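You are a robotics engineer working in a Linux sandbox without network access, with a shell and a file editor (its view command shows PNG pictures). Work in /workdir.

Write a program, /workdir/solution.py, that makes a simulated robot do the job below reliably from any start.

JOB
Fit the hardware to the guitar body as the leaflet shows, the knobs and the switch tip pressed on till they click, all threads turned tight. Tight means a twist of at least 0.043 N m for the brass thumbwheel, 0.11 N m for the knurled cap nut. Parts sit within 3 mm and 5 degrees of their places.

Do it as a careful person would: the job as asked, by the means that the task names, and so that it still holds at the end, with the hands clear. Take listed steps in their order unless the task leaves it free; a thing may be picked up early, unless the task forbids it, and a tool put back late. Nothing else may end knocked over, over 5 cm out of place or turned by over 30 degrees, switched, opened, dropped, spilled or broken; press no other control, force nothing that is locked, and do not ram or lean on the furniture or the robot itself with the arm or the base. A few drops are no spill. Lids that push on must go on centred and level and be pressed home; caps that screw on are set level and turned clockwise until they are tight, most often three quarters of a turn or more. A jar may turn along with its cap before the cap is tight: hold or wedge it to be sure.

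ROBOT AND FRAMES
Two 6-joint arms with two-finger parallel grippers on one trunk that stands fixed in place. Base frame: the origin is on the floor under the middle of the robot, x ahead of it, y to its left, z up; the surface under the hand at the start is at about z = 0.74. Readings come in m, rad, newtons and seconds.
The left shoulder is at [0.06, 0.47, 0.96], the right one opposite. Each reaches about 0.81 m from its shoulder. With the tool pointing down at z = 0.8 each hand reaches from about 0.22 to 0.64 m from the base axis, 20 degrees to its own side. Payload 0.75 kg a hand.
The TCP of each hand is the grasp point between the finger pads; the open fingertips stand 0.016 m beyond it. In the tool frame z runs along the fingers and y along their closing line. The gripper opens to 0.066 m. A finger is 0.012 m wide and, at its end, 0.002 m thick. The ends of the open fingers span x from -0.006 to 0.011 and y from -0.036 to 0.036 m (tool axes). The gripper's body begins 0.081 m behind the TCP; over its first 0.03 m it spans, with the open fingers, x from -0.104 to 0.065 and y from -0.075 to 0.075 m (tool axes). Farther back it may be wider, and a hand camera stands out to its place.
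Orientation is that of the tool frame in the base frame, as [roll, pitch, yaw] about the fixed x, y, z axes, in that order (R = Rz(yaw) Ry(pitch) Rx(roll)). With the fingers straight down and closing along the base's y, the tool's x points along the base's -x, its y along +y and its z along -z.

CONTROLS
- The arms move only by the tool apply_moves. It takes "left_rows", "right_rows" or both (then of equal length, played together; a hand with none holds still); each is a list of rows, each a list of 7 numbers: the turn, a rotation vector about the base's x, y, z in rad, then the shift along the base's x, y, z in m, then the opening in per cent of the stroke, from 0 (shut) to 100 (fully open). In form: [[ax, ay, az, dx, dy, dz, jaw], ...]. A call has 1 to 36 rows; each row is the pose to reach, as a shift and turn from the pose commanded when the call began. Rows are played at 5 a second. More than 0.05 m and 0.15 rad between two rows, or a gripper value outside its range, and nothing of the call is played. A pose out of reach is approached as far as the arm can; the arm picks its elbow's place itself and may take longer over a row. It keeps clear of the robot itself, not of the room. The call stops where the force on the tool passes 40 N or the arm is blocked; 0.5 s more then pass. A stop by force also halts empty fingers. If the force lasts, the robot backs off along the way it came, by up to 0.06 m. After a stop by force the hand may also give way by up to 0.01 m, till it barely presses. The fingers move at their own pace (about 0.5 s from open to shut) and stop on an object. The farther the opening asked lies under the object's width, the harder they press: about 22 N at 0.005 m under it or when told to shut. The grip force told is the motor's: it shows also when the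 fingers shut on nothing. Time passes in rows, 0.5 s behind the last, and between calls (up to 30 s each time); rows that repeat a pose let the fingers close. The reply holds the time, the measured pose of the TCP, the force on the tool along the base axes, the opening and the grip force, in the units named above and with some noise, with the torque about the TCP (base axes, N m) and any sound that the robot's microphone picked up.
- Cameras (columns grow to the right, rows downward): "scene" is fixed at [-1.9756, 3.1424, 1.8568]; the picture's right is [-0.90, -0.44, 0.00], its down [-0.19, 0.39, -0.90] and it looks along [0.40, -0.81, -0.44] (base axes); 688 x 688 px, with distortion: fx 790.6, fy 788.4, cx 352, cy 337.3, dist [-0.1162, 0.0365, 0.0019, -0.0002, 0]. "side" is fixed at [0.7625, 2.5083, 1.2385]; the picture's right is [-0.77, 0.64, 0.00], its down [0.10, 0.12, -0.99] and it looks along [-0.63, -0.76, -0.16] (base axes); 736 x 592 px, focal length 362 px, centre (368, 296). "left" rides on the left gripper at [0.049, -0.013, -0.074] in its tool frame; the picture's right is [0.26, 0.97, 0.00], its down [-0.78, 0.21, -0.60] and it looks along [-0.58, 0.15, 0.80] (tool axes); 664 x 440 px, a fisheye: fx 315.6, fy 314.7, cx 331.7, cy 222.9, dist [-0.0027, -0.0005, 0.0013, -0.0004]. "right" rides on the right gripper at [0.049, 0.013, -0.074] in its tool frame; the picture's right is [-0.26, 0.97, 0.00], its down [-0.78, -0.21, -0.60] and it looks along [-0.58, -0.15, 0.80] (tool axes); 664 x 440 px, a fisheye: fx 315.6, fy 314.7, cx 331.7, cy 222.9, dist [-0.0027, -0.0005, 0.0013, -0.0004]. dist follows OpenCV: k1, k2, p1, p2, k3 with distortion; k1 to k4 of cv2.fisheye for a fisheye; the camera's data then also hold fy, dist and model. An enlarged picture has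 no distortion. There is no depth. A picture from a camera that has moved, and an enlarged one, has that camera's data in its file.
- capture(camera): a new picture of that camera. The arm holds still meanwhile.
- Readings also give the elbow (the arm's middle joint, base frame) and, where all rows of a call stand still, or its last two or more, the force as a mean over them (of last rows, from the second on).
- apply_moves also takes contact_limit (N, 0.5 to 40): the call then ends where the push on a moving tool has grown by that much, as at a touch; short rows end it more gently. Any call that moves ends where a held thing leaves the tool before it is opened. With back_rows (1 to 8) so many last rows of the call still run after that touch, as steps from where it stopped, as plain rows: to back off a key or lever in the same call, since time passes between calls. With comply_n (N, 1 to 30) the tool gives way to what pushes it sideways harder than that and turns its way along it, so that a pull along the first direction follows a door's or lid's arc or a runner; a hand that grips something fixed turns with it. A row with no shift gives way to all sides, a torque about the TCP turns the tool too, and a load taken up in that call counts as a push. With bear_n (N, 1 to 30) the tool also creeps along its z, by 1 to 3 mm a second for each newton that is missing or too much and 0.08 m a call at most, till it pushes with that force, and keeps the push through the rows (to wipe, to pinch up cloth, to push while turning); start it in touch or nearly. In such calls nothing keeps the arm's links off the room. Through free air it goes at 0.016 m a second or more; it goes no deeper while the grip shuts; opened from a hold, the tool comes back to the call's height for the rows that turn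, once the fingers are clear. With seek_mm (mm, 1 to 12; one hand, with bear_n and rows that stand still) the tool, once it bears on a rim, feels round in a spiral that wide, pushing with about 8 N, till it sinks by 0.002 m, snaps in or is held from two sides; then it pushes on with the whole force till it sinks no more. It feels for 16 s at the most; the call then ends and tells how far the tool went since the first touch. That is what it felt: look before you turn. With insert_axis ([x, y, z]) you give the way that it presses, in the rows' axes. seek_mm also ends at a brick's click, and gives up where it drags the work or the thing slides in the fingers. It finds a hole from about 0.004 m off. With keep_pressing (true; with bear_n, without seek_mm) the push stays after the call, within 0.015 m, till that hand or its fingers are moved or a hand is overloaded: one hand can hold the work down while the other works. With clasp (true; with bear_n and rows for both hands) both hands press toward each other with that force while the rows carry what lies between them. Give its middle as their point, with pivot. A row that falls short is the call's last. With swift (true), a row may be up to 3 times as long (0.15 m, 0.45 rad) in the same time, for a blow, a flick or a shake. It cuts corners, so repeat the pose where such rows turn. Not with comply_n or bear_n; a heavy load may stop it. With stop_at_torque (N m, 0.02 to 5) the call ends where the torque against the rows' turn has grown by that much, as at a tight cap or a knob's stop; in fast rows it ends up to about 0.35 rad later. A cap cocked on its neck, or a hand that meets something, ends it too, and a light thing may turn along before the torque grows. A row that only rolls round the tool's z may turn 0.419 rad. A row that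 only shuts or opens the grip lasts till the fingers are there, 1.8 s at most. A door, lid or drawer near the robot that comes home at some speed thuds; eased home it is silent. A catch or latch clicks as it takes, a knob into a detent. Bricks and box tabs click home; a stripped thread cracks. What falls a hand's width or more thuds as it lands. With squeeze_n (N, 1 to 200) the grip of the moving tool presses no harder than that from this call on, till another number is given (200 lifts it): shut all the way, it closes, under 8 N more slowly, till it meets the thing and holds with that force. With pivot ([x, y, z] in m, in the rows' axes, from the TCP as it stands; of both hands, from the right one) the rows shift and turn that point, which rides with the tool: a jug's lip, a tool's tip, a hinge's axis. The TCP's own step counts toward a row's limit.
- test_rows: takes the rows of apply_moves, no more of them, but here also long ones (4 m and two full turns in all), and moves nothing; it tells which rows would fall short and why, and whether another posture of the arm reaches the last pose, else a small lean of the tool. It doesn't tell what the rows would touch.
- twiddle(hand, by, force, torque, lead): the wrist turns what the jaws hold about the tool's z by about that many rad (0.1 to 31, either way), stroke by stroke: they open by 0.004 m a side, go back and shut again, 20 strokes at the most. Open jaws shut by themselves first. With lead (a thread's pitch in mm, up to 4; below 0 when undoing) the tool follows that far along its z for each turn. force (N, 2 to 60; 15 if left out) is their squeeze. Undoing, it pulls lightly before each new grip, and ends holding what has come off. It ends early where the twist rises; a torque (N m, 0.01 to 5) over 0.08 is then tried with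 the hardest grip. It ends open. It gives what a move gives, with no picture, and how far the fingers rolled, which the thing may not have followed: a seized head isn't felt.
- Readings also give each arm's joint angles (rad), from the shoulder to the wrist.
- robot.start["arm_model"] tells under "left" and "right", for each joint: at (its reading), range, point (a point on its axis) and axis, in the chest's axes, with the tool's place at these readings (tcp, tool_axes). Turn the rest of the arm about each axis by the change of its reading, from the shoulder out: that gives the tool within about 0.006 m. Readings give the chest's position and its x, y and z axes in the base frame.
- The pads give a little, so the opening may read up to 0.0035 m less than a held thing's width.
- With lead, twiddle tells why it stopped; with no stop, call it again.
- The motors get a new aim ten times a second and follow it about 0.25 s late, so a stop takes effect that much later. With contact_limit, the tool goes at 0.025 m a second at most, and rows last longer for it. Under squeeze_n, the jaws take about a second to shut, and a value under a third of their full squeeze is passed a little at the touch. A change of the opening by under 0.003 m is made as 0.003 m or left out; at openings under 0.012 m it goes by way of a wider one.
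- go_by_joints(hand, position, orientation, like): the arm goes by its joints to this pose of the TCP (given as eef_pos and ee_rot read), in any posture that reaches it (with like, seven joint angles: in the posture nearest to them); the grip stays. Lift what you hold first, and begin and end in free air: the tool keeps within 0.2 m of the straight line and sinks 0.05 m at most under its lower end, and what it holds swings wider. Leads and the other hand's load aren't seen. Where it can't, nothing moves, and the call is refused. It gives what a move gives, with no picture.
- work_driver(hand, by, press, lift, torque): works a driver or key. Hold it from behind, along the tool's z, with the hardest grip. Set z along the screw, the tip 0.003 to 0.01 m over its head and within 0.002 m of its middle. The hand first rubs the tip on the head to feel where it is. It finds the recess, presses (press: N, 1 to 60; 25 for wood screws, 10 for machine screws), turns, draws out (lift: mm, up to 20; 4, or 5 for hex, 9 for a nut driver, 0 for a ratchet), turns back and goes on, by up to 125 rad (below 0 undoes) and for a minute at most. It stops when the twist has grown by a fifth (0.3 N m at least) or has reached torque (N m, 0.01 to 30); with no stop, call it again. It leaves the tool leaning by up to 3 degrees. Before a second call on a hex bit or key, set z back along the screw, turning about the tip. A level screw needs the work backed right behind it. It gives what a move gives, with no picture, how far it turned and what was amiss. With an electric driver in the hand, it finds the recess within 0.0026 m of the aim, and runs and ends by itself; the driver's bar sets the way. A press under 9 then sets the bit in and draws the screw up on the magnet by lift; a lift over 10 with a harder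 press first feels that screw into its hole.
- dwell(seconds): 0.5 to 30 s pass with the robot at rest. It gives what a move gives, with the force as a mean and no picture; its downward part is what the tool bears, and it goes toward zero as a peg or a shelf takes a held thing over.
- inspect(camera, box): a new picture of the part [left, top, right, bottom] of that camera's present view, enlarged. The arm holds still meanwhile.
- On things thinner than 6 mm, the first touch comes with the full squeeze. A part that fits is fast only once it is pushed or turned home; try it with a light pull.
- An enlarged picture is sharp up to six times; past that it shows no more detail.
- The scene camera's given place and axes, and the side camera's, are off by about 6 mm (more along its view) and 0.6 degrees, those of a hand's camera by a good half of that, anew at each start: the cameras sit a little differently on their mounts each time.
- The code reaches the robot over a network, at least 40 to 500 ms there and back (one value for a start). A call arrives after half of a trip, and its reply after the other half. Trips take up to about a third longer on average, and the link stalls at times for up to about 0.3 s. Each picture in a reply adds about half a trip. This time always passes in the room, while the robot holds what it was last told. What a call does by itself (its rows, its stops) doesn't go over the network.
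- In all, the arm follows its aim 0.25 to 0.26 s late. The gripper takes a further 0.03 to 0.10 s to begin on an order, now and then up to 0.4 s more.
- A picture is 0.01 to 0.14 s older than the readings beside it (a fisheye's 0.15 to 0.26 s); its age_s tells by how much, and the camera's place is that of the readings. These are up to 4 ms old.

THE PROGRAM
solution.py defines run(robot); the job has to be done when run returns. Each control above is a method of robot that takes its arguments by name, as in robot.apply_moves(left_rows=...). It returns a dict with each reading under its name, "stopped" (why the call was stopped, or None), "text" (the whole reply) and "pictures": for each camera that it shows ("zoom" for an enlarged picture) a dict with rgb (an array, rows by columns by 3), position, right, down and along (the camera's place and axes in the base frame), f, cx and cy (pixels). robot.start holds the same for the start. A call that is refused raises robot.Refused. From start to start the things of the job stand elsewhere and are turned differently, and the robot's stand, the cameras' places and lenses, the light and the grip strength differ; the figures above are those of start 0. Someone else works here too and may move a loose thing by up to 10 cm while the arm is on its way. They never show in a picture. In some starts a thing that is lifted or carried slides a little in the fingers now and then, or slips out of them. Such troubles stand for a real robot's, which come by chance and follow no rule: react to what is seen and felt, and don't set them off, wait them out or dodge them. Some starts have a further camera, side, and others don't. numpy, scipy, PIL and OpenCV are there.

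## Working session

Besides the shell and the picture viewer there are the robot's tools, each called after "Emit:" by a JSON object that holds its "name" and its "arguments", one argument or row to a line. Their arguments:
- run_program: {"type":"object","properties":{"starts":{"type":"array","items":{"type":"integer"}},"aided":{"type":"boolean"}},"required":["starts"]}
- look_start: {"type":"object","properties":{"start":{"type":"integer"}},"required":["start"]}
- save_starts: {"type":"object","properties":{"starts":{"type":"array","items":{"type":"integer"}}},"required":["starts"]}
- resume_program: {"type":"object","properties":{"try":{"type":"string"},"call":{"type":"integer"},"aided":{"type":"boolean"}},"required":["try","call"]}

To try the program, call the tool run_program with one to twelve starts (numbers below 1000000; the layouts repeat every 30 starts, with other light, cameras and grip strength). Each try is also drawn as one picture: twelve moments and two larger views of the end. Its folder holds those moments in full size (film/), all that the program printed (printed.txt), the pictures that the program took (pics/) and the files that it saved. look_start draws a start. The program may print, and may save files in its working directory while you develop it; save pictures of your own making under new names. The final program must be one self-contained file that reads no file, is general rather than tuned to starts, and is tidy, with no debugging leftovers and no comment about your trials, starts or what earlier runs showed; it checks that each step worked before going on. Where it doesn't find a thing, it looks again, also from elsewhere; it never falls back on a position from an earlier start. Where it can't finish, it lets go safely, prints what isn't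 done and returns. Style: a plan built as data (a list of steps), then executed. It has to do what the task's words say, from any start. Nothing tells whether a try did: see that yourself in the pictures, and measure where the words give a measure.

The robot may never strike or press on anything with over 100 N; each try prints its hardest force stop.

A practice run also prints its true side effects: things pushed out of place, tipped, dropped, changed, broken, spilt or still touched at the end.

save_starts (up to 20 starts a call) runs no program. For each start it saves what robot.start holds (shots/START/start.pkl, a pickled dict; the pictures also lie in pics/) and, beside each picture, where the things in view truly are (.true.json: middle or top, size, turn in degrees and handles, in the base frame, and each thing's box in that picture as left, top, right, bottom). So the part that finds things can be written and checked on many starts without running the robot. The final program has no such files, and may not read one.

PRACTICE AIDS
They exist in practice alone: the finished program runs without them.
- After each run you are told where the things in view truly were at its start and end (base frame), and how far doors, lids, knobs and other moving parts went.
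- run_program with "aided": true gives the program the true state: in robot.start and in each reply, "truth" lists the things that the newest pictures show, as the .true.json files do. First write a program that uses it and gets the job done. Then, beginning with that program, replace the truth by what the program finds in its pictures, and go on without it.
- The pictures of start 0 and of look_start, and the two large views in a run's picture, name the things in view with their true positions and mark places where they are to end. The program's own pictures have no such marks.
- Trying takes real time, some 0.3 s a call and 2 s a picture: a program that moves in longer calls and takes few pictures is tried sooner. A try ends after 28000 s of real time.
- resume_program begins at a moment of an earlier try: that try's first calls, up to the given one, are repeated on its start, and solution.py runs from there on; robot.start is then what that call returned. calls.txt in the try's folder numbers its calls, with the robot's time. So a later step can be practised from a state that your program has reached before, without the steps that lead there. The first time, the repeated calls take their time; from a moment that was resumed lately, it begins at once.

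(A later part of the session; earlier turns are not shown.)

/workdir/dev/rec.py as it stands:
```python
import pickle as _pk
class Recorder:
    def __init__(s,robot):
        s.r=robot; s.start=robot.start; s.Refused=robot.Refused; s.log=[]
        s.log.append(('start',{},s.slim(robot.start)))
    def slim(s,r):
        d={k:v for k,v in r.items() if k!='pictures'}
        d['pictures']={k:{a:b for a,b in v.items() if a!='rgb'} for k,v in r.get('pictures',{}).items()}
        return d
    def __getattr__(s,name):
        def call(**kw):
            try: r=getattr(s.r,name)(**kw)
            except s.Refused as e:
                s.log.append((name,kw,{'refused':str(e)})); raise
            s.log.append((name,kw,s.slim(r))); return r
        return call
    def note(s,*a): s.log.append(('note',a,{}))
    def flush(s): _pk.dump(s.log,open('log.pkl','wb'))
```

```bash
cd /workdir; cat mk.sh; ./mk.sh final; awk 'length>110 {print FILENAME": "FNR": "length}' src/*.py; diff /tmp/final_031.py solution.py; python3 -m pyflakes solution.py 2>&1 | head; (OMP_NUM_THREADS=1 timeout 170 python3 dev/fake.py 0 2 9 & U=1 OMP_NUM_THREADS=1 timeout 170 python3 dev/fake.py 1 4; wait)
```

```text
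#!/bin/sh
# ./mk.sh final | ./mk.sh [steps list] [state file]
cd /workdir
if [ "$1" = final ]; then cat src/*.py > solution.py; else
cat src/*.py dev/rec.py dev/full.py > solution.py
echo "STEPS=[$1]; RESUME='$2'.split()" >> solution.py; fi
python3 -m py_compile solution.py
657c657
<               [(x, z, 2.8) for x in (-37, 37) for z in (0, 9)], 1.5 * MM, 5 * MM, 130)
---
>               [(x, z, 2.8) for x in (-37, 37) for z in (0, 9)], 1.5 * MM, 5 * MM, 163)
694a695,699
>     def on_its_back(self):
>         """Whether it is a long part with its foot up."""
>         return bool(not self.kind.round and self.frame[2, 2] < -0.75)
> 
>     @property
716a722,729
>     def toppled(self):
>         """As it lies once it is let go on the table: a long part that stands on one end falls flat."""
>         if self.kind.round or abs(self.frame[2, 0]) < 0.7:
>             return self
>         end, up = min(self.solid, key=lambda point: point[2]), self.frame[:3, 0] * self.frame[2, 0]
>         flat = self.seen_from(pose(end, turn_onto(up, up * (1, 1, 0))) @ pose(-end))
>         return replace(self, frame=self.kind.resting(flat.middle, flat.frame[:3, :3], TABLE_Z))
> 
767a781,783
> SMOOTH = 0.025     # the greatest step in the logarithm of brightness on a plain metal face
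> 
> 
859a876,894
> def face_vote(picture, part):
>     """1 if a bar shows the face that its pose turns to the camera, -1 if the other one, 0 if unclear.
> 
>     Its foot is smooth from hole to hole, while its top has the steps of the crest."""
>     kind = part.kind
>     facing = unit(carry(inverse(part.frame), picture.camera[:3, 3]) - kind.middle)[2]
>     if not kind.crest or abs(facing) < 0.5:
>         return 0
>     span = (kind.rings[-1][0] - 8) * MM
>     x, y = np.meshgrid(np.linspace(-span, span, 90), np.linspace(-0.5, 0.5, 7) * kind.half_width)
>     points = np.c_[x.ravel(), y.ravel(), np.full(x.size, kind.height * (facing > 0))]
>     seen, pixels = picture.sight(carry(part.frame, points))
>     if not seen.all():
>         return 0
>     brightness = np.log(picture.colours(pixels.reshape(*x.shape, 2)) + 30).mean(2)
>     steps = abs(brightness - gaussian_filter1d(brightness, 2, mode="nearest")).mean(0)
>     return 1 if (steps.max() > SMOOTH) == (facing > 0) else -1
> 
> 
1579a1615
> END_OVER = 113 * DEG     # the swing that takes a long part from its back to well past upright on its end
1630,1631c1666,1668
<         shapes = [(end + skew * DEG, offset * MM, offset / 15 + abs(skew) / 12) for end, skew, offset
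<                   in product((0, np.pi), (0, 15, -15, 30, -30, 42, -42), (0, 8, 19, 30))]
---
>         offsets = (0, 8, 19, 30) + (-28,) * part.on_its_back
>         shapes = [(end + skew * DEG, offset * MM, abs(offset) / 15 + abs(skew) / 12) for end, skew, offset
>                   in product((0, np.pi), (0, 15, -15, 30, -30, 42, -42), offsets)]
1704c1741
<         for _ in range(6):
---
>         for _ in range(16):
1713c1750
<         A long part that is not upright is rolled toward that by heeling the hand over."""
---
>         A long part that lay on its side is rolled toward upright by heeling the hand over."""
1726c1763
<                              carry(tool, BODY_POINTS)[:, 2].min() - 6.5 * MM)
---
>                              carry(tool, BODY_POINTS)[:, 2].min() - (12 if lean > LEANS[-1] else 6.5) * MM)
1729c1766,1767
<                 if clear and lowest > TABLE_Z - drop and arm.reaches(tool, 8 * MM):
---
>                 if (clear and lowest > TABLE_Z - drop and arm.reaches(tool, 8 * MM)
>                         and not self.stranded(arm, held.seen_from(tool))):
1732a1771,1779
>     def righting_grasps(self, arm, part, failed=()):
>         """The grasps with which an arm can put a part down nearer to upright, best first."""
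>         grasps = self.grasps(arm, part, failed, lambda grasp: righting_lean(part, grasp) is not None)
>         return [grasp for grasp in grasps if self.crowding(grasp.tool(part), grasp.opening(part)) < 8]
> 
>     def stranded(self, arm, part):
>         """Whether a part would lie on its back where an arm can't turn it over."""
>         return part.on_its_back and not self.righting_grasps(arm, part)
> 
1755,1758c1802,1803
<     """Heels of the hand that roll a held long part toward upright, with the drop allowed at each."""
<     heels = []
<     if not held.kind.round and held.frame[2, 2] > -0.5:
<         heels = [(62, 25), (56, 25)] if held.frame[2, 2] > 0.5 else [(50, 3), (46, 3)]
---
>     """Heels of the hand that roll a held long part off its side, with the drop allowed at each."""
>     heels = [(50, 3), (46, 3)] if not held.kind.round and abs(held.frame[1, 2]) > 0.7 else []
1770c1815,1820
<     """The lean at which a grasp puts a part down a quarter turn nearer to upright, if it can."""
---
>     """The lean at which a grasp puts a part down nearer to upright, if it can.
> 
>     A round part goes a quarter turn. A long one on its back is swung up on its end and well past that."""
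>     if part.on_its_back:
>         fits = grasp.offset < 0 and grasp.lean < -20 * DEG and abs(grasp.askew(part)) < 20 * DEG
>         return grasp.lean + END_OVER if fits else None
1957a2008,2009
>         if sum(face_vote(picture, part) for picture in pictures) < 0:
>             part = part.turned_over()
2032c2084
<         self.scene.enter(part)
---
>         self.scene.enter(part.toppled())
2039,2041c2091
<                     for grasp in room.grasps(arm, part, self.failed_grasps,
<                                              lambda grasp: righting_lean(part, grasp) is not None)
<                     if room.crowding(grasp.tool(part), grasp.opening(part)) < 8]
---
>                     for grasp in room.righting_grasps(arm, part, self.failed_grasps)]
2283c2333
<     upright = angle_between(part.frame[:3, 2], seat[:3, 2]) < 4 * DEG
---
>     upright = angle_between(part.frame[:3, 2], seat[:3, 2]) < 4 * DEG and face_vote(picture, part) >= 0
python3.13: No module named pyflakes
0 t100 n61 cpu5 yaw0 put knob 374,-392 || ['line 52, in bring_guitar_near\n    bench.clear(bench.kept_clear)\n    ~~~~~~~~~~~^^^^^^^^^^^^^^^^^^\n  File "/workdir/src/80_job.py", line 283, in clear\n    part = self.confirmed(min(guesses, key=lambda part: part.kind.side != self.arm.side))\n  File "/workdir/src/80_job.py", line 101, in confirmed\n    part = self.examine(guess, grasp)\n  File "/workdir/src/80_job.py", line 181, in examine\n    if sum(face_vote(picture, part) for picture in pictures) < 0:\n       ~~~^^^^^^^^^^^^^^^^^^^^^^^^^^^^^^^^^^^^^^^^^^^^^^^^^^\n  File "/workdir/src/80_job.py", line 181, in <genexpr>\n    if sum(face_vote(picture, part) for picture in pictures) < 0:\n           ~~~~~~~~~^^^^^^^^^^^^^^^\n  File "/workdir/src/37_recognise.py", line 109, in face_vote\n    seen,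 pixels = picture.sight(carry(part.frame, points))\n                   ^^^^^^^^^^^^^\nAttributeError: \'types.SimpleNamespace\' object has no attribute \'sight\'\n']
1 t361 n193 cpu18 yaw-32 put cap nut 430,-400; put thumbwheel 368,-408 || ['ch(bench, step)\n    ~~~~~^^^^^^^^^^^^^\n  File "/workdir/src/85_steps.py", line 107, in fetch\n    part = bench.find(step.kind, fitting_grasp)\n  File "/workdir/src/80_job.py", line 126, in find\n    part = self.confirmed(guess, choose(guess))\n  File "/workdir/src/80_job.py", line 101, in confirmed\n    part = self.examine(guess, grasp)\n  File "/workdir/src/80_job.py", line 181, in examine\n    if sum(face_vote(picture, part) for picture in pictures) < 0:\n       ~~~^^^^^^^^^^^^^^^^^^^^^^^^^^^^^^^^^^^^^^^^^^^^^^^^^^\n  File "/workdir/src/80_job.py", line 181, in <genexpr>\n    if sum(face_vote(picture, part) for picture in pictures) < 0:\n           ~~~~~~~~~^^^^^^^^^^^^^^^\n  File "/workdir/src/37_recognise.py", line 109, in face_vote\n    seen, pixels = picture.sight(carry(part.frame, points))\n                   ^^^^^^^^^^^^^\nAttributeError: \'types.SimpleNamespace\' object has no attribute \'sight\'\n']
2 t345 n183 cpu13 yaw-32 put knob 374,-400 || ['ch(bench, step)\n    ~~~~~^^^^^^^^^^^^^\n  File "/workdir/src/85_steps.py", line 107, in fetch\n    part = bench.find(step.kind, fitting_grasp)\n  File "/workdir/src/80_job.py", line 126, in find\n    part = self.confirmed(guess, choose(guess))\n  File "/workdir/src/80_job.py", line 101, in confirmed\n    part = self.examine(guess, grasp)\n  File "/workdir/src/80_job.py", line 181, in examine\n    if sum(face_vote(picture, part) for picture in pictures) < 0:\n       ~~~^^^^^^^^^^^^^^^^^^^^^^^^^^^^^^^^^^^^^^^^^^^^^^^^^^\n  File "/workdir/src/80_job.py", line 181, in <genexpr>\n    if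 sum(face_vote(picture, part) for picture in pictures) < 0:\n           ~~~~~~~~~^^^^^^^^^^^^^^^\n  File "/workdir/src/37_recognise.py", line 109, in face_vote\n    seen, pixels = picture.sight(carry(part.frame, points))\n                   ^^^^^^^^^^^^^\nAttributeError: \'types.SimpleNamespace\' object has no attribute \'sight\'\n']
9 t320 n168 cpu10 yaw-32  || ['ch(bench, step)\n    ~~~~~^^^^^^^^^^^^^\n  File "/workdir/src/85_steps.py", line 107, in fetch\n    part = bench.find(step.kind, fitting_grasp)\n  File "/workdir/src/80_job.py", line 126, in find\n    part = self.confirmed(guess, choose(guess))\n  File "/workdir/src/80_job.py", line 101, in confirmed\n    part = self.examine(guess, grasp)\n  File "/workdir/src/80_job.py", line 181, in examine\n    if sum(face_vote(picture, part) for picture in pictures) < 0:\n       ~~~^^^^^^^^^^^^^^^^^^^^^^^^^^^^^^^^^^^^^^^^^^^^^^^^^^\n  File "/workdir/src/80_job.py", line 181, in <genexpr>\n    if sum(face_vote(picture, part) for picture in pictures) < 0:\n           ~~~~~~~~~^^^^^^^^^^^^^^^\n  File "/workdir/src/37_recognise.py", line 109, in face_vote\n    seen, pixels = picture.sight(carry(part.frame, points))\n                   ^^^^^^^^^^^^^\nAttributeError: \'types.SimpleNamespace\' object has no attribute \'sight\'\n']
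4 t399 n212 cpu20 yaw-32 over 67 q[ 1.   0.9  2.  -1.3  1.6  2.8] body 11; put black pickup 392,319 drop 8; put thumbwheel 454,-452 || ['ch(bench, step)\n    ~~~~~^^^^^^^^^^^^^\n  File "/workdir/src/85_steps.py", line 107, in fetch\n    part = bench.find(step.kind, fitting_grasp)\n  File "/workdir/src/80_job.py", line 126, in find\n    part = self.confirmed(guess, choose(guess))\n  File "/workdir/src/80_job.py", line 101, in confirmed\n    part = self.examine(guess, grasp)\n  File "/workdir/src/80_job.py", line 181, in examine\n    if sum(face_vote(picture, part) for picture in pictures) < 0:\n       ~~~^^^^^^^^^^^^^^^^^^^^^^^^^^^^^^^^^^^^^^^^^^^^^^^^^^\n  File "/workdir/src/80_job.py", line 181, in <genexpr>\n    if sum(face_vote(picture, part) for picture in pictures) < 0:\n           ~~~~~~~~~^^^^^^^^^^^^^^^\n  File "/workdir/src/37_recognise.py", line 109, in face_vote\n    seen, pixels = picture.sight(carry(part.frame, points))\n                   ^^^^^^^^^^^^^\nAttributeError: \'types.SimpleNamespace\' object has no attribute \'sight\'\n']
```

```bash
cd /workdir; cat dev/fake.py | head -150; wc -l solution.py; ls src
```

```text
"""planner smoke test: perfect kinematics and perception"""
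exec(open('/workdir/dev/util.py').read())
import types, traceback
LAY=pickle.load(open('/workdir/layouts.pkl','rb'))
START=pickle.load(open('/workdir/shots/0/start.pkl','rb'))
KN={'brass thumbwheel':WHEEL,'knurled cap nut':NUT,'control knob':KNOB,'switch tip':TIP,'bridge':BRIDGE,'stop tailpiece':TAILPIECE,'cream pickup':CREAM_PICKUP,'black pickup':BLACK_PICKUP}
def layout(n,rng):
    parts=[];G=(.568,-.014);board=None
    for t in LAY[n]:
        c=np.array(t['centre'])
        if t['name']=='guitar body': G=c[:2]
        if t['name']=='peg board': board=flat_pose(c[0],c[1],.74,np.radians(t['yaw']+90))
        k=KN.get(t['name'])
        if k:
            R=turn(Z*np.radians(t['yaw']+90))
            if t['tilt']: R=turn(Z*rng.uniform(0,6.28))@turn(Y*np.radians(90 if t['tilt']>80 else t['tilt']))
            parts.append(Part(k,k.resting(c,R,t['foot_top_z'][0])))
    for k,cnt in((WHEEL,2),(NUT,2),(KNOB,2),(TIP,1)):
        while sum(p.kind is k for p in parts)<cnt: parts.append(Part(k,flat_pose(rng.uniform(.35,.68),rng.uniform(-.58,-.54),.74)))
    return parts,np.array([G[0],G[1]-.018,0]),board
class Fake:
    class Refused(Exception): pass
    def __init__(s,parts,place,board):
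        s.y0=place[1]; s.start=START; s.parts,s.place,s.board=parts,place,board; s.t=0; s.n=0; s.events=[]
        s.arm={h:Arm(s,h) for h in('left','right')}; s.held={h:None for h in s.arm}; s.cmd={h:a.reading for h,a in s.arm.items()}; s.turned={}; s.heard=''; s.pinned=None
    def reply(s,stopped=None):
        r=dict(stopped=stopped,text=s.heard,clock=s.t); s.heard=''; s.n+=1; s.t+=.8
        for h,a in s.arm.items():
            T=a.chain.forward(a.joints)
            r.update({h+'_eef_pos':T[:3,3],h+'_ee_rot':Rotation.from_matrix(T[:3,:3]).as_euler('xyz'),h+'_joint angles':np.insert(a.joints,2,0),h+'_gripper_width':a.width,h+'_ft_force':np.zeros(3),h+'_torque':np.zeros(3)})
        return r
    def setj(s,h,q,check=True):
        a=s.arm[h]; old=a.tool; dq=q[5]-a.joints[5]; a.joints=q; H=s.held[h]
        if isinstance(H,Part):
            H.frame=a.tool@inverse(old)@H.frame; s.turned[id(H)]=s.turned.get(id(H),0)+dq*s.onpin(H)
            if H.kind in(KNOB,TIP) and s.onpin(H) and H.frame[2,3]<.782+(.0034 if H.kind is KNOB else .0136): s.heard='heard: snap'
        elif H=='post':
            g=Tracker.frame_at(s.place); p=carry(g,HANDLE.place)[:2]; d=(a.tool-old)[:2,3]; l=p-g[:2,3]
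            yaw=s.place[2]+(l[0]*d[1]-l[1]*d[0])/SWING_AREA; g=flat_pose(*(p+d),0,yaw)@pose(-HANDLE.place); s.place=np.r_[g[:2,3],yaw]; s.H=None
        if H!='post':
            if s.H is None: s.H=s.scene().heights()
            P=carry(a.tool,BODY_POINTS); pen=(s.H[cells_of(P)]-P[:,2]).max()
            if pen>0: s.events.append('body hits %.0f'%(pen*1000)); os.environ.get('V') and sys.stdout.write('%s %s %s\n'%([f.name for f in traceback.extract_stack()][5:],P[(s.H[cells_of(P)]-P[:,2]).argmax()],a.tool[:3,3]))
            if check:
                P=carry(a.tool,finger_points(a.width))
                if isinstance(H,Part): P=np.vstack([P,H.solid])
                pen=(s.H[cells_of(P)]-P[:,2]).max()
                if pen>-.005: s.events.append('travel hits %.0f'%(pen*1000))
    H=None
    def scene(s):
        tr=Tracker([]); tr.place=s.place; sc=Scene(tr); sc.board=s.board; sc.loose=[p for p in s.parts if p not in s.held.values()]
        sc.foreign=(GRID_X<.176)|(GRID_Y<s.y0-.61)|(GRID_Y>.59)|((GRID_X>.75)&(abs(GRID_Y)<.21)); return sc
    def onpin(s,p):
        return any(norm((carry(Tracker.frame_at(s.place),q.place)-p.middle)[:2])<.004 for q in PINS.values()) and p.frame[2,3]<.782+.0245
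    def go_by_joints(s,hand,position,orientation,like):
        a=s.arm[hand]; T=pose(position,Rotation.from_euler('xyz',orientation).as_matrix()); q,m=a.chain.solve(T,np.array(like)[MOVING_JOINTS]); assert m<1e-3
        q0=a.joints
        for u in np.linspace(0,1,12)[1:]: s.setj(hand,q0+u*(q-q0))
        s.cmd[hand]=T; s.t+=1.5; return s.reply()
    def apply_moves(s,left_rows=None,right_rows=None,stop_at_torque=None):
        h='left' if left_rows else 'right'; rows=np.array(left_rows or right_rows); a=s.arm[h]; c0=s.cmd[h]; assert 0<len(rows)<=36
        for r in rows:
            T=nudged(c0,np.r_[r[3:6],r[:3]]); d=difference(T,s.cmd[h]); assert norm(d[:3])<=.05 and norm(d[3:])<=.419 and 0<=r[6]<=100.0
            s.cmd[h]=T; H=s.held[h]; s.t+=.2
            q,m=a.chain.solve(T,a.joints)
            if m>.003: s.events.append('row short %.3f'%m)
            if not a.chain.allows(q,-.01): s.events.append('limit %s'%q)
            if abs(q-a.joints)[3]>.7: s.events.append('whirl %.1f'%(q-a.joints)[3])
            if isinstance(H,Part) and H.kind is NUT and s.turned.get(id(H),0)>3 and T[2,3]>a.chain.forward(a.joints)[2,3]+.0005: continue
            s.setj(h,q,False); s.jaw(h,r[6]/100*STROKE)
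            if stop_at_torque and isinstance(H,Part) and s.turned[id(H)]>25: s.cmd[h]=a.chain.forward(a.joints); return s.reply('torque')
        return s.reply()
    def jaw(s,h,w):
        a=s.arm[h]; H=s.held[h]; pad=carry(a.tool,(PAD_X,0,.011))
        if H is not None:
            if w>a.width:
                s.held[h]=None; a.width=w; s.H=None
                if isinstance(H,Part):
                    G=Tracker.frame_at(s.place)
                    for st in PLAN:
                        if st.kind is H.kind and norm((carry(G,st.seat[:3,3])-H.frame[:3,3])[:2])<.004: H.frame=G@st.seat; return
                    up=H.frame[2,2]
                    if H.kind.round: R=np.eye(3) if up>.85 else turn(X*np.pi) if up<-.85 else turn_onto(H.frame[:3,2],H.frame[:3,2]*(1,1,0))@H.frame[:3,:3]
                    elif abs(H.frame[2,0])>.7: R=H.toppled().frame[:3,:3]; s.events.append('over %.0f q%s body %.0f'%(np.degrees(H.tilt),np.round(a.joints,1),carry(a.tool,BODY_POINTS)[:,2].min()*1000-740)); d0=H.solid[:,2].min(); H.frame=raised(H.toppled().frame,d0-.74)
                    else: R=turn(Z*yaw_of(H.frame))@turn(X*(0 if up>.65 else np.pi if up<-.55 else np.copysign(np.pi/2,H.frame[2,1])))
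                    drop=H.solid[:,2].min()-.74; H.frame=H.kind.resting(H.middle,R,.74); s.events.append('put %s %.0f,%.0f'%(H.kind.name,*(H.middle[:2]*1000))+(' drop %.0f'%(drop*1000) if abs(drop)>.003 else '')+(' tilt %.0f'%np.degrees(H.tilt) if H.tilt>.1 else ''))
            return
        if w==0:
            for p in s.parts:
                q=carry(inverse(p.frame),pad)
                if (abs(q-p.kind.middle)<np.array([p.kind.half_length,p.kind.half_width,p.kind.height/2])+.003).all():
                    s.held[h]=p; a.width=p.width-.001; s.H=None
                    if not s.onpin(p) and not p.kind.round: p.frame=a.tool@Grasp(0,0).held(p,a.tool).frame
                    return
            if norm((carry(Tracker.frame_at(s.place),HANDLE.place)-pad)[:2])<.006: s.held[h]='post'; a.width=.004; return
        a.width=w
    def dwell(s,seconds): return s.reply()
F=None
Arm.aim=lambda a,j,d:a.chain.forward(j); STIFFNESS=STIFFNESS*1e6
Arm.look=lambda a,p=None:types.SimpleNamespace(blockers=[],camera=a.camera)
cloth_tone=lambda p:0; calibrate_mount=lambda p,m,w:m
def _obs(t,a,p,g=None): t.place=F.place.copy(); return t.guitar
Tracker.observe=_obs
def _sg(b): b.wide_picture(b.view(b.arm,*SEARCH_VIEWS[0])); _obs(b.tracker,0,0)
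Bench.search_guitar=_sg
def _upd(sc,pics,complete=False):
    t=F.scene(); sc.board,sc.foreign=t.board,t.foreign; sc.leeway=CELL*cv2.distanceTransform(np.uint8(sc.foreign*FOREIGN_Z<WALL_Z),cv2.DIST_L2,5); G=Tracker.frame_at(F.place)
    sc.loose=[Part(p.kind,flat_pose(*p.middle[:2],.74,yaw_of(p.frame))) for p in t.loose if not any(norm((carry(G,f.middle)-p.middle))<.004 for f in sc.tracker.fitted)]
Scene.update=_upd
def near(g,r=.015):
    p=min((p for p in F.parts if p.kind.name==g.kind.name),key=lambda p:norm((p.middle-g.middle)[:2]))
    return Part(p.kind,p.frame.copy(),float(norm((p.middle-g.middle)[:2])<r))
readings=lambda pic,g,fl:[near(g)]; agreed=lambda pics,pool:pool[0]; slid=lambda pic,p,*a:p; refined=lambda pic,p,*a,**k:near(p); in_hand=lambda pic,p,t:near(p)
_rake=Bench.rake
def rake(b,part,tool):
    p=min(F.parts,key=lambda q:norm(q.middle-part.middle)); c=carry(tool,FINGER_BACK); d=-unit(tool[:3,2]*(1,1,0))*RAKE_WAY*.8/10; F.events.append('rake '+p.kind.name)
    for _ in range(10):
        l=c-p.middle; a=(l[0]*d[1]-l[1]*d[0])/(l[:2]@l[:2]+p.kind.half_length**2/3); p.frame=pose(c+d,turn(Z*a))@pose(-c)@p.frame; c=c+d
    F.H=None; _rake(b,part,tool)
Bench.rake=rake
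def trial(n,edit=None):
    global F, print
    import builtins
    rng=np.random.default_rng(n); parts,place,board=layout(n%30,rng)
    if edit: edit(parts,rng)
    F=Fake(parts,place,board); said=[]; print=lambda *a:said.append(' '.join(a)); t0=time.time()
    try: run(F)
    except Exception: said.append(traceback.format_exc()[-900:])
    print=builtins.print
    if os.environ.get('V'): print('\n'.join(said))
    ev=[e for i,e in enumerate(F.events) if i==0 or e.split()[:2]!=F.events[i-1].split()[:2] or e.startswith('put')]
    print(n,'t%.0f n%d cpu%.0f yaw%.0f'%(F.t,F.n,time.time()-t0,np.degrees(F.place[2])),'; '.join(ev)[:420],'||',[s for s in said if not s.startswith(('done','NOT'))][:2],flush=True)
if __name__=='__main__':
    def upset(parts,rng):
        for p in parts:
            if not p.kind.round and rng.random()<.7: p.frame=p.kind.resting(p.middle,p.frame[:3,:3]@turn(X*DEG*rng.choice([90,-90,p.kind.upset])),.74)
        w=[p for p in parts if p.kind is WHEEL][0]; w.frame=flat_pose(rng.uniform(.3,.55),F0-.61+.027,.74)
    for n in sys.argv[1:]:
        F0=layout(int(n)%30,np.random.default_rng(0))[1][1]
        trial(int(n),upset if os.environ.get('U') else None)
2614 solution.py
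00_head.py
10_picture.py
20_hand.py
30_guitar.py
35_parts.py
36_colour.py
37_recognise.py
40_kin.py
50_arm.py
55_chart.py
60_world.py
65_scene.py
70_grasp.py
80_job.py
85_steps.py
90_plan.py
```

```bash
cd /workdir; sed -i 's/^readings=lambda pic,g,fl:\[near(g)\]; /face_vote=lambda p,q:0; readings=lambda pic,g,fl:[near(g)]; /' dev/fake.py; grep -n "face_vote" solution.py; (OMP_NUM_THREADS=1 timeout 170 python3 dev/fake.py 0 2 > /tmp/f1.txt 2>&1 &) ; U=1 OMP_NUM_THREADS=1 timeout 170 python3 dev/fake.py 1 4; cat /tmp/f1.txt; diff /tmp/final_031.py solution.py
```

```text
876:def face_vote(picture, part):
2008:        if sum(face_vote(picture, part) for picture in pictures) < 0:
2333:    upright = angle_between(part.frame[:3, 2], seat[:3, 2]) < 4 * DEG and face_vote(picture, part) >= 0
1 t907 n500 cpu44 yaw-32 put cap nut 430,-400; put thumbwheel 368,-408; over 67 q[ 0.7  0.8  2.5  0.8 -1.6  0.1] body 11; put tailpiece 418,348; over 67 q[ 0.8  0.9  2.  -1.3  1.6  2.8] body 11; put cream pickup 403,362 drop 9; over 67 q[ 0.8  0.9  2.  -1.3  1.6  2.8] body 11; put black pickup 410,368 drop 8 || []
4 t956 n528 cpu39 yaw-32 over 67 q[ 1.   0.9  2.  -1.3  1.6  2.8] body 11; put black pickup 392,319 drop 8; put thumbwheel 454,-452; over 67 q[-0.1  1.   1.6  1.5  1.6 -2.6] body 11; put bridge 505,317 drop 9; put tailpiece 462,442; put cap nut 454,-450; put cap nut 454,-450 || []
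0 t791 n435 cpu30 yaw-40 put knob 374,-392; put bridge 422,408 || []
2 t890 n494 cpu51 yaw-32 put knob 374,-400; put tailpiece 506,474; put cap nut 422,-450 tilt 90; put cap nut 422,-450; put cap nut 422,-450 || []
657c657
<               [(x, z, 2.8) for x in (-37, 37) for z in (0, 9)], 1.5 * MM, 5 * MM, 130)
---
>               [(x, z, 2.8) for x in (-37, 37) for z in (0, 9)], 1.5 * MM, 5 * MM, 163)
694a695,699
>     def on_its_back(self):
>         """Whether it is a long part with its foot up."""
>         return bool(not self.kind.round and self.frame[2, 2] < -0.75)
> 
>     @property
716a722,729
>     def toppled(self):
>         """As it lies once it is let go on the table: a long part that stands on one end falls flat."""
>         if self.kind.round or abs(self.frame[2, 0]) < 0.7:
>             return self
>         end, up = min(self.solid, key=lambda point: point[2]), self.frame[:3, 0] * self.frame[2, 0]
>         flat = self.seen_from(pose(end, turn_onto(up, up * (1, 1, 0))) @ pose(-end))
>         return replace(self, frame=self.kind.resting(flat.middle, flat.frame[:3, :3], TABLE_Z))
> 
767a781,783
> SMOOTH = 0.025     # the greatest step in the logarithm of brightness on a plain metal face
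> 
> 
859a876,894
> def face_vote(picture, part):
>     """1 if a bar shows the face that its pose turns to the camera, -1 if the other one, 0 if unclear.
> 
>     Its foot is smooth from hole to hole, while its top has the steps of the crest."""
>     kind = part.kind
>     facing = unit(carry(inverse(part.frame), picture.camera[:3, 3]) - kind.middle)[2]
>     if not kind.crest or abs(facing) < 0.5:
>         return 0
>     span = (kind.rings[-1][0] - 8) * MM
>     x, y = np.meshgrid(np.linspace(-span, span, 90), np.linspace(-0.5, 0.5, 7) * kind.half_width)
>     points = np.c_[x.ravel(), y.ravel(), np.full(x.size, kind.height * (facing > 0))]
>     seen, pixels = picture.sight(carry(part.frame, points))
>     if not seen.all():
>         return 0
>     brightness = np.log(picture.colours(pixels.reshape(*x.shape, 2)) + 30).mean(2)
>     steps = abs(brightness - gaussian_filter1d(brightness, 2, mode="nearest")).mean(0)
>     return 1 if (steps.max() > SMOOTH) == (facing > 0) else -1
> 
> 
1579a1615
> END_OVER = 113 * DEG     # the swing that takes a long part from its back to well past upright on its end
1630,1631c1666,1668
<         shapes = [(end + skew * DEG, offset * MM, offset / 15 + abs(skew) / 12) for end, skew, offset
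<                   in product((0, np.pi), (0, 15, -15, 30, -30, 42, -42), (0, 8, 19, 30))]
---
>         offsets = (0, 8, 19, 30) + (-28,) * part.on_its_back
>         shapes = [(end + skew * DEG, offset * MM, abs(offset) / 15 + abs(skew) / 12) for end, skew, offset
>                   in product((0, np.pi), (0, 15, -15, 30, -30, 42, -42), offsets)]
1704c1741
<         for _ in range(6):
---
>         for _ in range(16):
1713c1750
<         A long part that is not upright is rolled toward that by heeling the hand over."""
---
>         A long part that lay on its side is rolled toward upright by heeling the hand over."""
1726c1763
<                              carry(tool, BODY_POINTS)[:, 2].min() - 6.5 * MM)
---
>                              carry(tool, BODY_POINTS)[:, 2].min() - (12 if lean > LEANS[-1] else 6.5) * MM)
1729c1766,1767
<                 if clear and lowest > TABLE_Z - drop and arm.reaches(tool, 8 * MM):
---
>                 if (clear and lowest > TABLE_Z - drop and arm.reaches(tool, 8 * MM)
>                         and not self.stranded(arm, held.seen_from(tool))):
1732a1771,1779
>     def righting_grasps(self, arm, part, failed=()):
>         """The grasps with which an arm can put a part down nearer to upright, best first."""
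>         grasps = self.grasps(arm, part, failed, lambda grasp: righting_lean(part, grasp) is not None)
>         return [grasp for grasp in grasps if self.crowding(grasp.tool(part), grasp.opening(part)) < 8]
> 
>     def stranded(self, arm, part):
>         """Whether a part would lie on its back where an arm can't turn it over."""
>         return part.on_its_back and not self.righting_grasps(arm, part)
> 
1755,1758c1802,1803
<     """Heels of the hand that roll a held long part toward upright, with the drop allowed at each."""
<     heels = []
<     if not held.kind.round and held.frame[2, 2] > -0.5:
<         heels = [(62, 25), (56, 25)] if held.frame[2, 2] > 0.5 else [(50, 3), (46, 3)]
---
>     """Heels of the hand that roll a held long part off its side, with the drop allowed at each."""
>     heels = [(50, 3), (46, 3)] if not held.kind.round and abs(held.frame[1, 2]) > 0.7 else []
1770c1815,1820
<     """The lean at which a grasp puts a part down a quarter turn nearer to upright, if it can."""
---
>     """The lean at which a grasp puts a part down nearer to upright, if it can.
> 
>     A round part goes a quarter turn. A long one on its back is swung up on its end and well past that."""
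>     if part.on_its_back:
>         fits = grasp.offset < 0 and grasp.lean < -20 * DEG and abs(grasp.askew(part)) < 20 * DEG
>         return grasp.lean + END_OVER if fits else None
1957a2008,2009
>         if sum(face_vote(picture, part) for picture in pictures) < 0:
>             part = part.turned_over()
2032c2084
<         self.scene.enter(part)
---
>         self.scene.enter(part.toppled())
2039,2041c2091
<                     for grasp in room.grasps(arm, part, self.failed_grasps,
<                                              lambda grasp: righting_lean(part, grasp) is not None)
<                     if room.crowding(grasp.tool(part), grasp.opening(part)) < 8]
---
>                     for grasp in room.righting_grasps(arm, part, self.failed_grasps)]
2283c2333
<     upright = angle_between(part.frame[:3, 2], seat[:3, 2]) < 4 * DEG
---
>     upright = angle_between(part.frame[:3, 2], seat[:3, 2]) < 4 * DEG and face_vote(picture, part) >= 0
```

```bash
cd /workdir; sed -n 636,735p solution.py; sed -n 1985,2130p solution.py
```

```text
        """Its pose with its middle over a place and its lowest point on a floor."""
        frame = pose(np.r_[place[:2], 0] - rotation @ self.middle, rotation)
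        points = np.vstack([self.solid, Z * (self.height + self.crest)])
        return raised(frame, floor - carry(frame, points)[:, 2].min())


PICKUP_SOLID = slab(43.1, 17.5, 5, 25, 1)
POLE_PITCH = 10.3
POLES = [(POLE_PITCH * i, 25.6, 2.4) for i in np.arange(6) - 2.5]
METAL = {"chrome": 1, "cream": 1, "gold": 1}
GLOSSY_CREAM = {"cream": 1, "chrome": 0.7}     # a flat top pales in strong light

WHEEL = Kind("thumbwheel", "right", {"gold": 1}, lathe((9.1, 0), (9.55, 0.5), (9.55, 6.9), (9.1, 7.4)),
             [(0, z, radius) for z in (0, 7.4) for radius in (3.58, 9.1)], 1 * MM, count=2)
NUT = Kind("cap nut", "right", {"chrome": 1}, lathe((9, 0), (8.8, 9.7), (8, 11.2), (3.7, 12.8)),
           [(0, 0, 3.3)], 2 * MM, count=2)
KNOB = Kind("knob", "right", {"black": 1}, lathe((11.36, 0), (11.4, 13.6), (10.2, 15.3), (5.8, 16.4)),
            [(0, 0, 3.3)], 3.5 * MM, count=2)
TIP = Kind("switch tip", "right", {"cream": 1}, lathe((5.5, 0), (5.6, 12.6), (4.8, 15), (2.7, 16.6)),
           [(0, 0, 2.3)], 3 * MM)
BRIDGE = Kind("bridge", "left", METAL, slab(44, 6.9, 6.89, 9, 0.7),
              [(x, z, 2.8) for x in (-37, 37) for z in (0, 9)], 1.5 * MM, 5 * MM, 163)
TAILPIECE = Kind("tailpiece", "left", METAL, slab(51, 8.75, 8.74, 11.7, 0.8),
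                 [(x, z, 3.3) for x in (-41, 41) for z in (0, 11.7)], 2 * MM, 3.3 * MM, 166)
CREAM_PICKUP = Kind("cream pickup", "left", GLOSSY_CREAM, PICKUP_SOLID, POLES, 14.5 * MM)
BLACK_PICKUP = Kind("black pickup", "left", {"black": 1}, PICKUP_SOLID, POLES, 14.5 * MM)
LOOKALIKES = [[CREAM_PICKUP], [BLACK_PICKUP], [TAILPIECE, BRIDGE], [KNOB], [WHEEL], [NUT, TIP]]


@dataclass(eq=False)
class Part:
    """A part at a pose, and how well the pictures bear that out."""
    kind: Kind
    frame: np.ndarray
    merit: float = 1.0

    @property
    def middle(self):
        return carry(self.frame, self.kind.middle)

    @property
    def solid(self):
        return carry(self.frame, self.kind.solid)

    @property
    def envelope(self):
        """A convex solid that takes in its crest, too."""
        crest = self.kind.solid[self.kind.solid[:, 2] > 0] * (0.68, 0.8, 1) + Z * self.kind.crest
        return carry(self.frame, np.vstack([self.kind.solid, crest]))

    @property
    def tilt(self):
        return angle_between(self.frame[:3, 2], Z)

    @property
    def lying(self):
        return bool(abs(self.frame[2, 2]) < (0.6 if self.kind.round else 0.75))

    @property
    def on_its_back(self):
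        """Whether it is a long part with its foot up."""
        return bool(not self.kind.round and self.frame[2, 2] < -0.75)

    @property
    def all_round(self):
        """Whether it is the same from every side."""
        return self.kind.round and abs(self.frame[2, 2]) > 0.93

    @property
    def heading(self):
        """The azimuth of the line across which it is gripped."""
        if self.kind.round:
            return 0.0 if self.all_round else float(np.arctan2(self.frame[1, 2], self.frame[0, 2]))
        return yaw_of(self.frame)

    @property
    def width(self):
        return self.kind.height + self.kind.crest / 2 if self.lying and not self.kind.round else (
            2 * self.kind.half_width)

    def seen_from(self, frame):
        return Part(self.kind, frame @ self.frame, self.merit)

    def turned_over(self):
        return replace(self, frame=self.frame @ pose(Z * self.kind.height, turn(X * np.pi)))

    def toppled(self):
        """As it lies once it is let go on the table: a long part that stands on one end falls flat."""
        if self.kind.round or abs(self.frame[2, 0]) < 0.7:
            return self
        end, up = min(self.solid, key=lambda point: point[2]), self.frame[:3, 0] * self.frame[2, 0]
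        flat = self.seen_from(pose(end, turn_onto(up, up * (1, 1, 0))) @ pose(-end))
        return replace(self, frame=self.kind.resting(flat.middle, flat.frame[:3, :3], TABLE_Z))

    def shifted(self):
        """A long part one pole piece farther either way, where its edges would look much the same."""
        return [] if self.kind.round else [
            replace(self, frame=self.frame @ pose(X * way * POLE_PITCH * MM)) for way in (1, -1)]

    def surroundings(self, margin):
            yield from islice((tool for tool in tools if self.arm.reaches(raised(tool, HOVER))), 1)

    def examine(self, guess, grasp=None, least=POOR_MERIT):
        """What really lies where a part was seen, or None; doubtful cases get more views."""
        if grasp:
            self.use(guess.kind.side)
        else:
            grasp = self.any_grasp(guess) or Grasp(22 * DEG, self.arm.bearing(guess.middle) - guess.heading)
        floors = self.scene.floors_at(guess)
        pictures = [self.close_picture(guess, grasp.tool(guess))]
        pool = readings(pictures[0], guess, floors)[:3]
        part = pool[0]
        uneven = len(floors) > 1 and guess.kind is not WHEEL
        if part.merit > POOR_MERIT and (part.tilt > 8 * DEG or part.merit < GOOD_MERIT or uneven):
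            for tool in self.from_aside(part, guess.heading + grasp.twist, LEANS[LEANS >= 0]):
                pictures.append(self.close_picture(part, tool))
                pool += readings(pictures[-1], guess, floors)[:2]
            part = agreed(pictures, pool)
        self.scene.strike(guess)
        if part.merit < least or self.scene.in_fitted(part):
            return None
        if part.kind is WHEEL and part.frame[:3, 2] @ guess.frame[:3, 2] < 0:     # its faces look alike
            part = part.turned_over()
        if sum(face_vote(picture, part) for picture in pictures) < 0:
            part = part.turned_over()
        self.scene.enter(part)
        return part

    def pick(self, part, grasp):
        """Take a part and lift it. Returns whether that worked."""
        arm, seen = self.arm, part
        way = difference(self.hover(grasp.tool(part)), arm.tool)
        if norm(way[:3]) > 8 * MM or norm(way[3:]) > 0.12:
            picture = self.close_picture(part, grasp.tool(part))
            seen = refined(picture, slid(picture, part, part.kind.edges, 3 * MM), (1.5 * MM, 2.5 * DEG))
            if seen.merit < min(POOR_MERIT, part.merit - 0.25):
                return False
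        tool = grasp.tool(seen)
        arm.grip(grasp.opening(seen), 2)
        arm.move(arm.drawn_in(raised(tool, 0.7 * HOVER)), 12 * MM)
        miss = arm.settle(tool, 1.2 * MM, 0.8 * MM)
        if norm(miss[:3]) < 3.5 * MM:
            if arm.stands_on_something(miss):
                arm.move(raised(arm.tool, 0.8 * MM))
            arm.grip(0)
        if not -4 * MM < arm.width - seen.width < 2 * MM:
            self.failed_grasps.append(tool)
            self.let_go(grasp.opening(seen))
            return False
        self.scene.strike(part)
        arm.held = grasp.held(seen, arm.tool)
        self.leave_if_stuck()
        arm.move(arm.drawn_in(raised(arm.tool, 0.04)), 12 * MM)
        self.look_in_hand()
        return True

    def leave_if_stuck(self):
        """Let go of a held part that is fast on a pin, rather than pull the guitar up by it."""
        arm = self.arm
        part = arm.held.seen_from(arm.tool)
        pins = carry(self.tracker.guitar, [pin.place for pin in PINS.values()])
        on_pin = part.kind.round and any(norm((part.middle - pin)[:2]) < 5 * MM for pin in pins)
        if on_pin and arm.holds_fast():
            self.let_go()
            self.scene.enter(part)
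            raise Stuck(f"the {part.kind.name} is fast on a pin")

    def look_in_hand(self):
        arm = self.arm
        part = arm.held.seen_from(arm.tool)
        seen = in_hand(arm.look(part.surroundings(5 * MM)), part, arm.tool)
        if seen.merit > POOR_MERIT:
            arm.held = seen.seen_from(inverse(arm.tool))

    def let_go(self, opening=None, heeled=False):
        """Ease off, open the fingers a little and lift the hand clear."""
        arm = self.arm
        at_ease = arm.aim(arm.joints, 0)
        arm.play([at_ease])
        arm.held, arm.jaw = None, opening or min(arm.width + 10 * MM, STROKE)
        self.tracker.loosen(1 * MM, 0.3 * DEG)
        arm.play([at_ease] * 3)
        if heeled:
            arm.move(arm.drawn_in(backed_off(arm.tool)), 10 * MM)
        arm.move(arm.drawn_in(raised(arm.tool, HOVER)), 10 * MM)

    def put_down(self, lean=None):
        """Put the held part on a bare place, with a lean of the hand or else as upright as it can be."""
        arm = self.arm
        if lean is None:
            lean = levelling_lean(arm.held)
        tool = Room(self.scene.heights()).put_down(arm, arm.held, lean, self.kept_clear)
        if tool is None:
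            raise Trouble(f"there is no room for the {arm.held.kind.name}")
        arm.travel(arm.drawn_in(raised(tool, 15 * MM)))
        heeled = abs(tool[2, 1]) > 0.5
        arm.move(raised(tool, -(3 if heeled else 1) * MM), 5 * MM)
        part = arm.held.seen_from(arm.tool)
        self.let_go(heeled=heeled)
        self.scene.enter(part.toppled())

    def restage(self, part):
        """Move a part to a handy place, and nearer to upright if it is not."""
        self.any_grasp(part)
        arm, room = self.arm, Room(self.scene.heights(part))
        righting = [(grasp, righting_lean(part, grasp))
                    for grasp in room.righting_grasps(arm, part, self.failed_grasps)]
        plain = [(grasp, grasp.lean) for grasp in islice(room.grasps(arm, part, self.failed_grasps), 12)]
        if not plain or abs(plain[0][0].askew(part)) > 35 * DEG:
            tool = room.rake(arm, part)
            if tool is not None:
                return self.rake(part, tool)
        for grasp, lean in righting + plain:
            if room.put_down(arm, grasp.held(part, grasp.tool(part)), lean, self.kept_clear) is not None:
                if self.pick(part, grasp):
                    self.put_down(None if part.tilt < 50 * DEG else lean)
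                return None
        raise Trouble(f"the {part.kind.name} can't be moved")

    def clear(self, cells):
        """Move the loose parts off some cells."""
        for _ in range(10):
            guesses = [part for part in self.scene.loose if cells[cells_of(part.solid)].any()]
            if not guesses:
                return
            part = self.confirmed(min(guesses, key=lambda part: part.kind.side != self.arm.side))
            if part:
                self.restage(part)
        raise Trouble("loose parts can't be moved out of the way")

    def rake(self, part, tool):
        """Drag a part nearer with the fingertips, from a pose at which they touch it."""
        arm = self.arm
        arm.travel(arm.drawn_in(raised(tool, HOVER)))
        arm.grip(RAKE_OPENING, 3)
        arm.settle(arm.drawn_in(raised(tool, 8 * MM)), 2 * MM, tries=3)
        arm.move(arm.drawn_in(raised(tool, -4 * MM)), 4 * MM)
        arm.move(pose(-unit(tool[:3, 2] * (1, 1, 0)) * RAKE_WAY) @ raised(tool, -4 * MM), 6 * MM)
        arm.move(raised(arm.tool, HOVER), 10 * MM)
        self.scene.strike(part)
        self.look_about(part.middle)
# ---------------------------------------------------------------- the steps

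WORK_PLACE = np.array([0.335, -0.045])
HANDLE = PINS["near post"]
SWING_AREA = 0.015   # the greater, the less a towed guitar swings round
```

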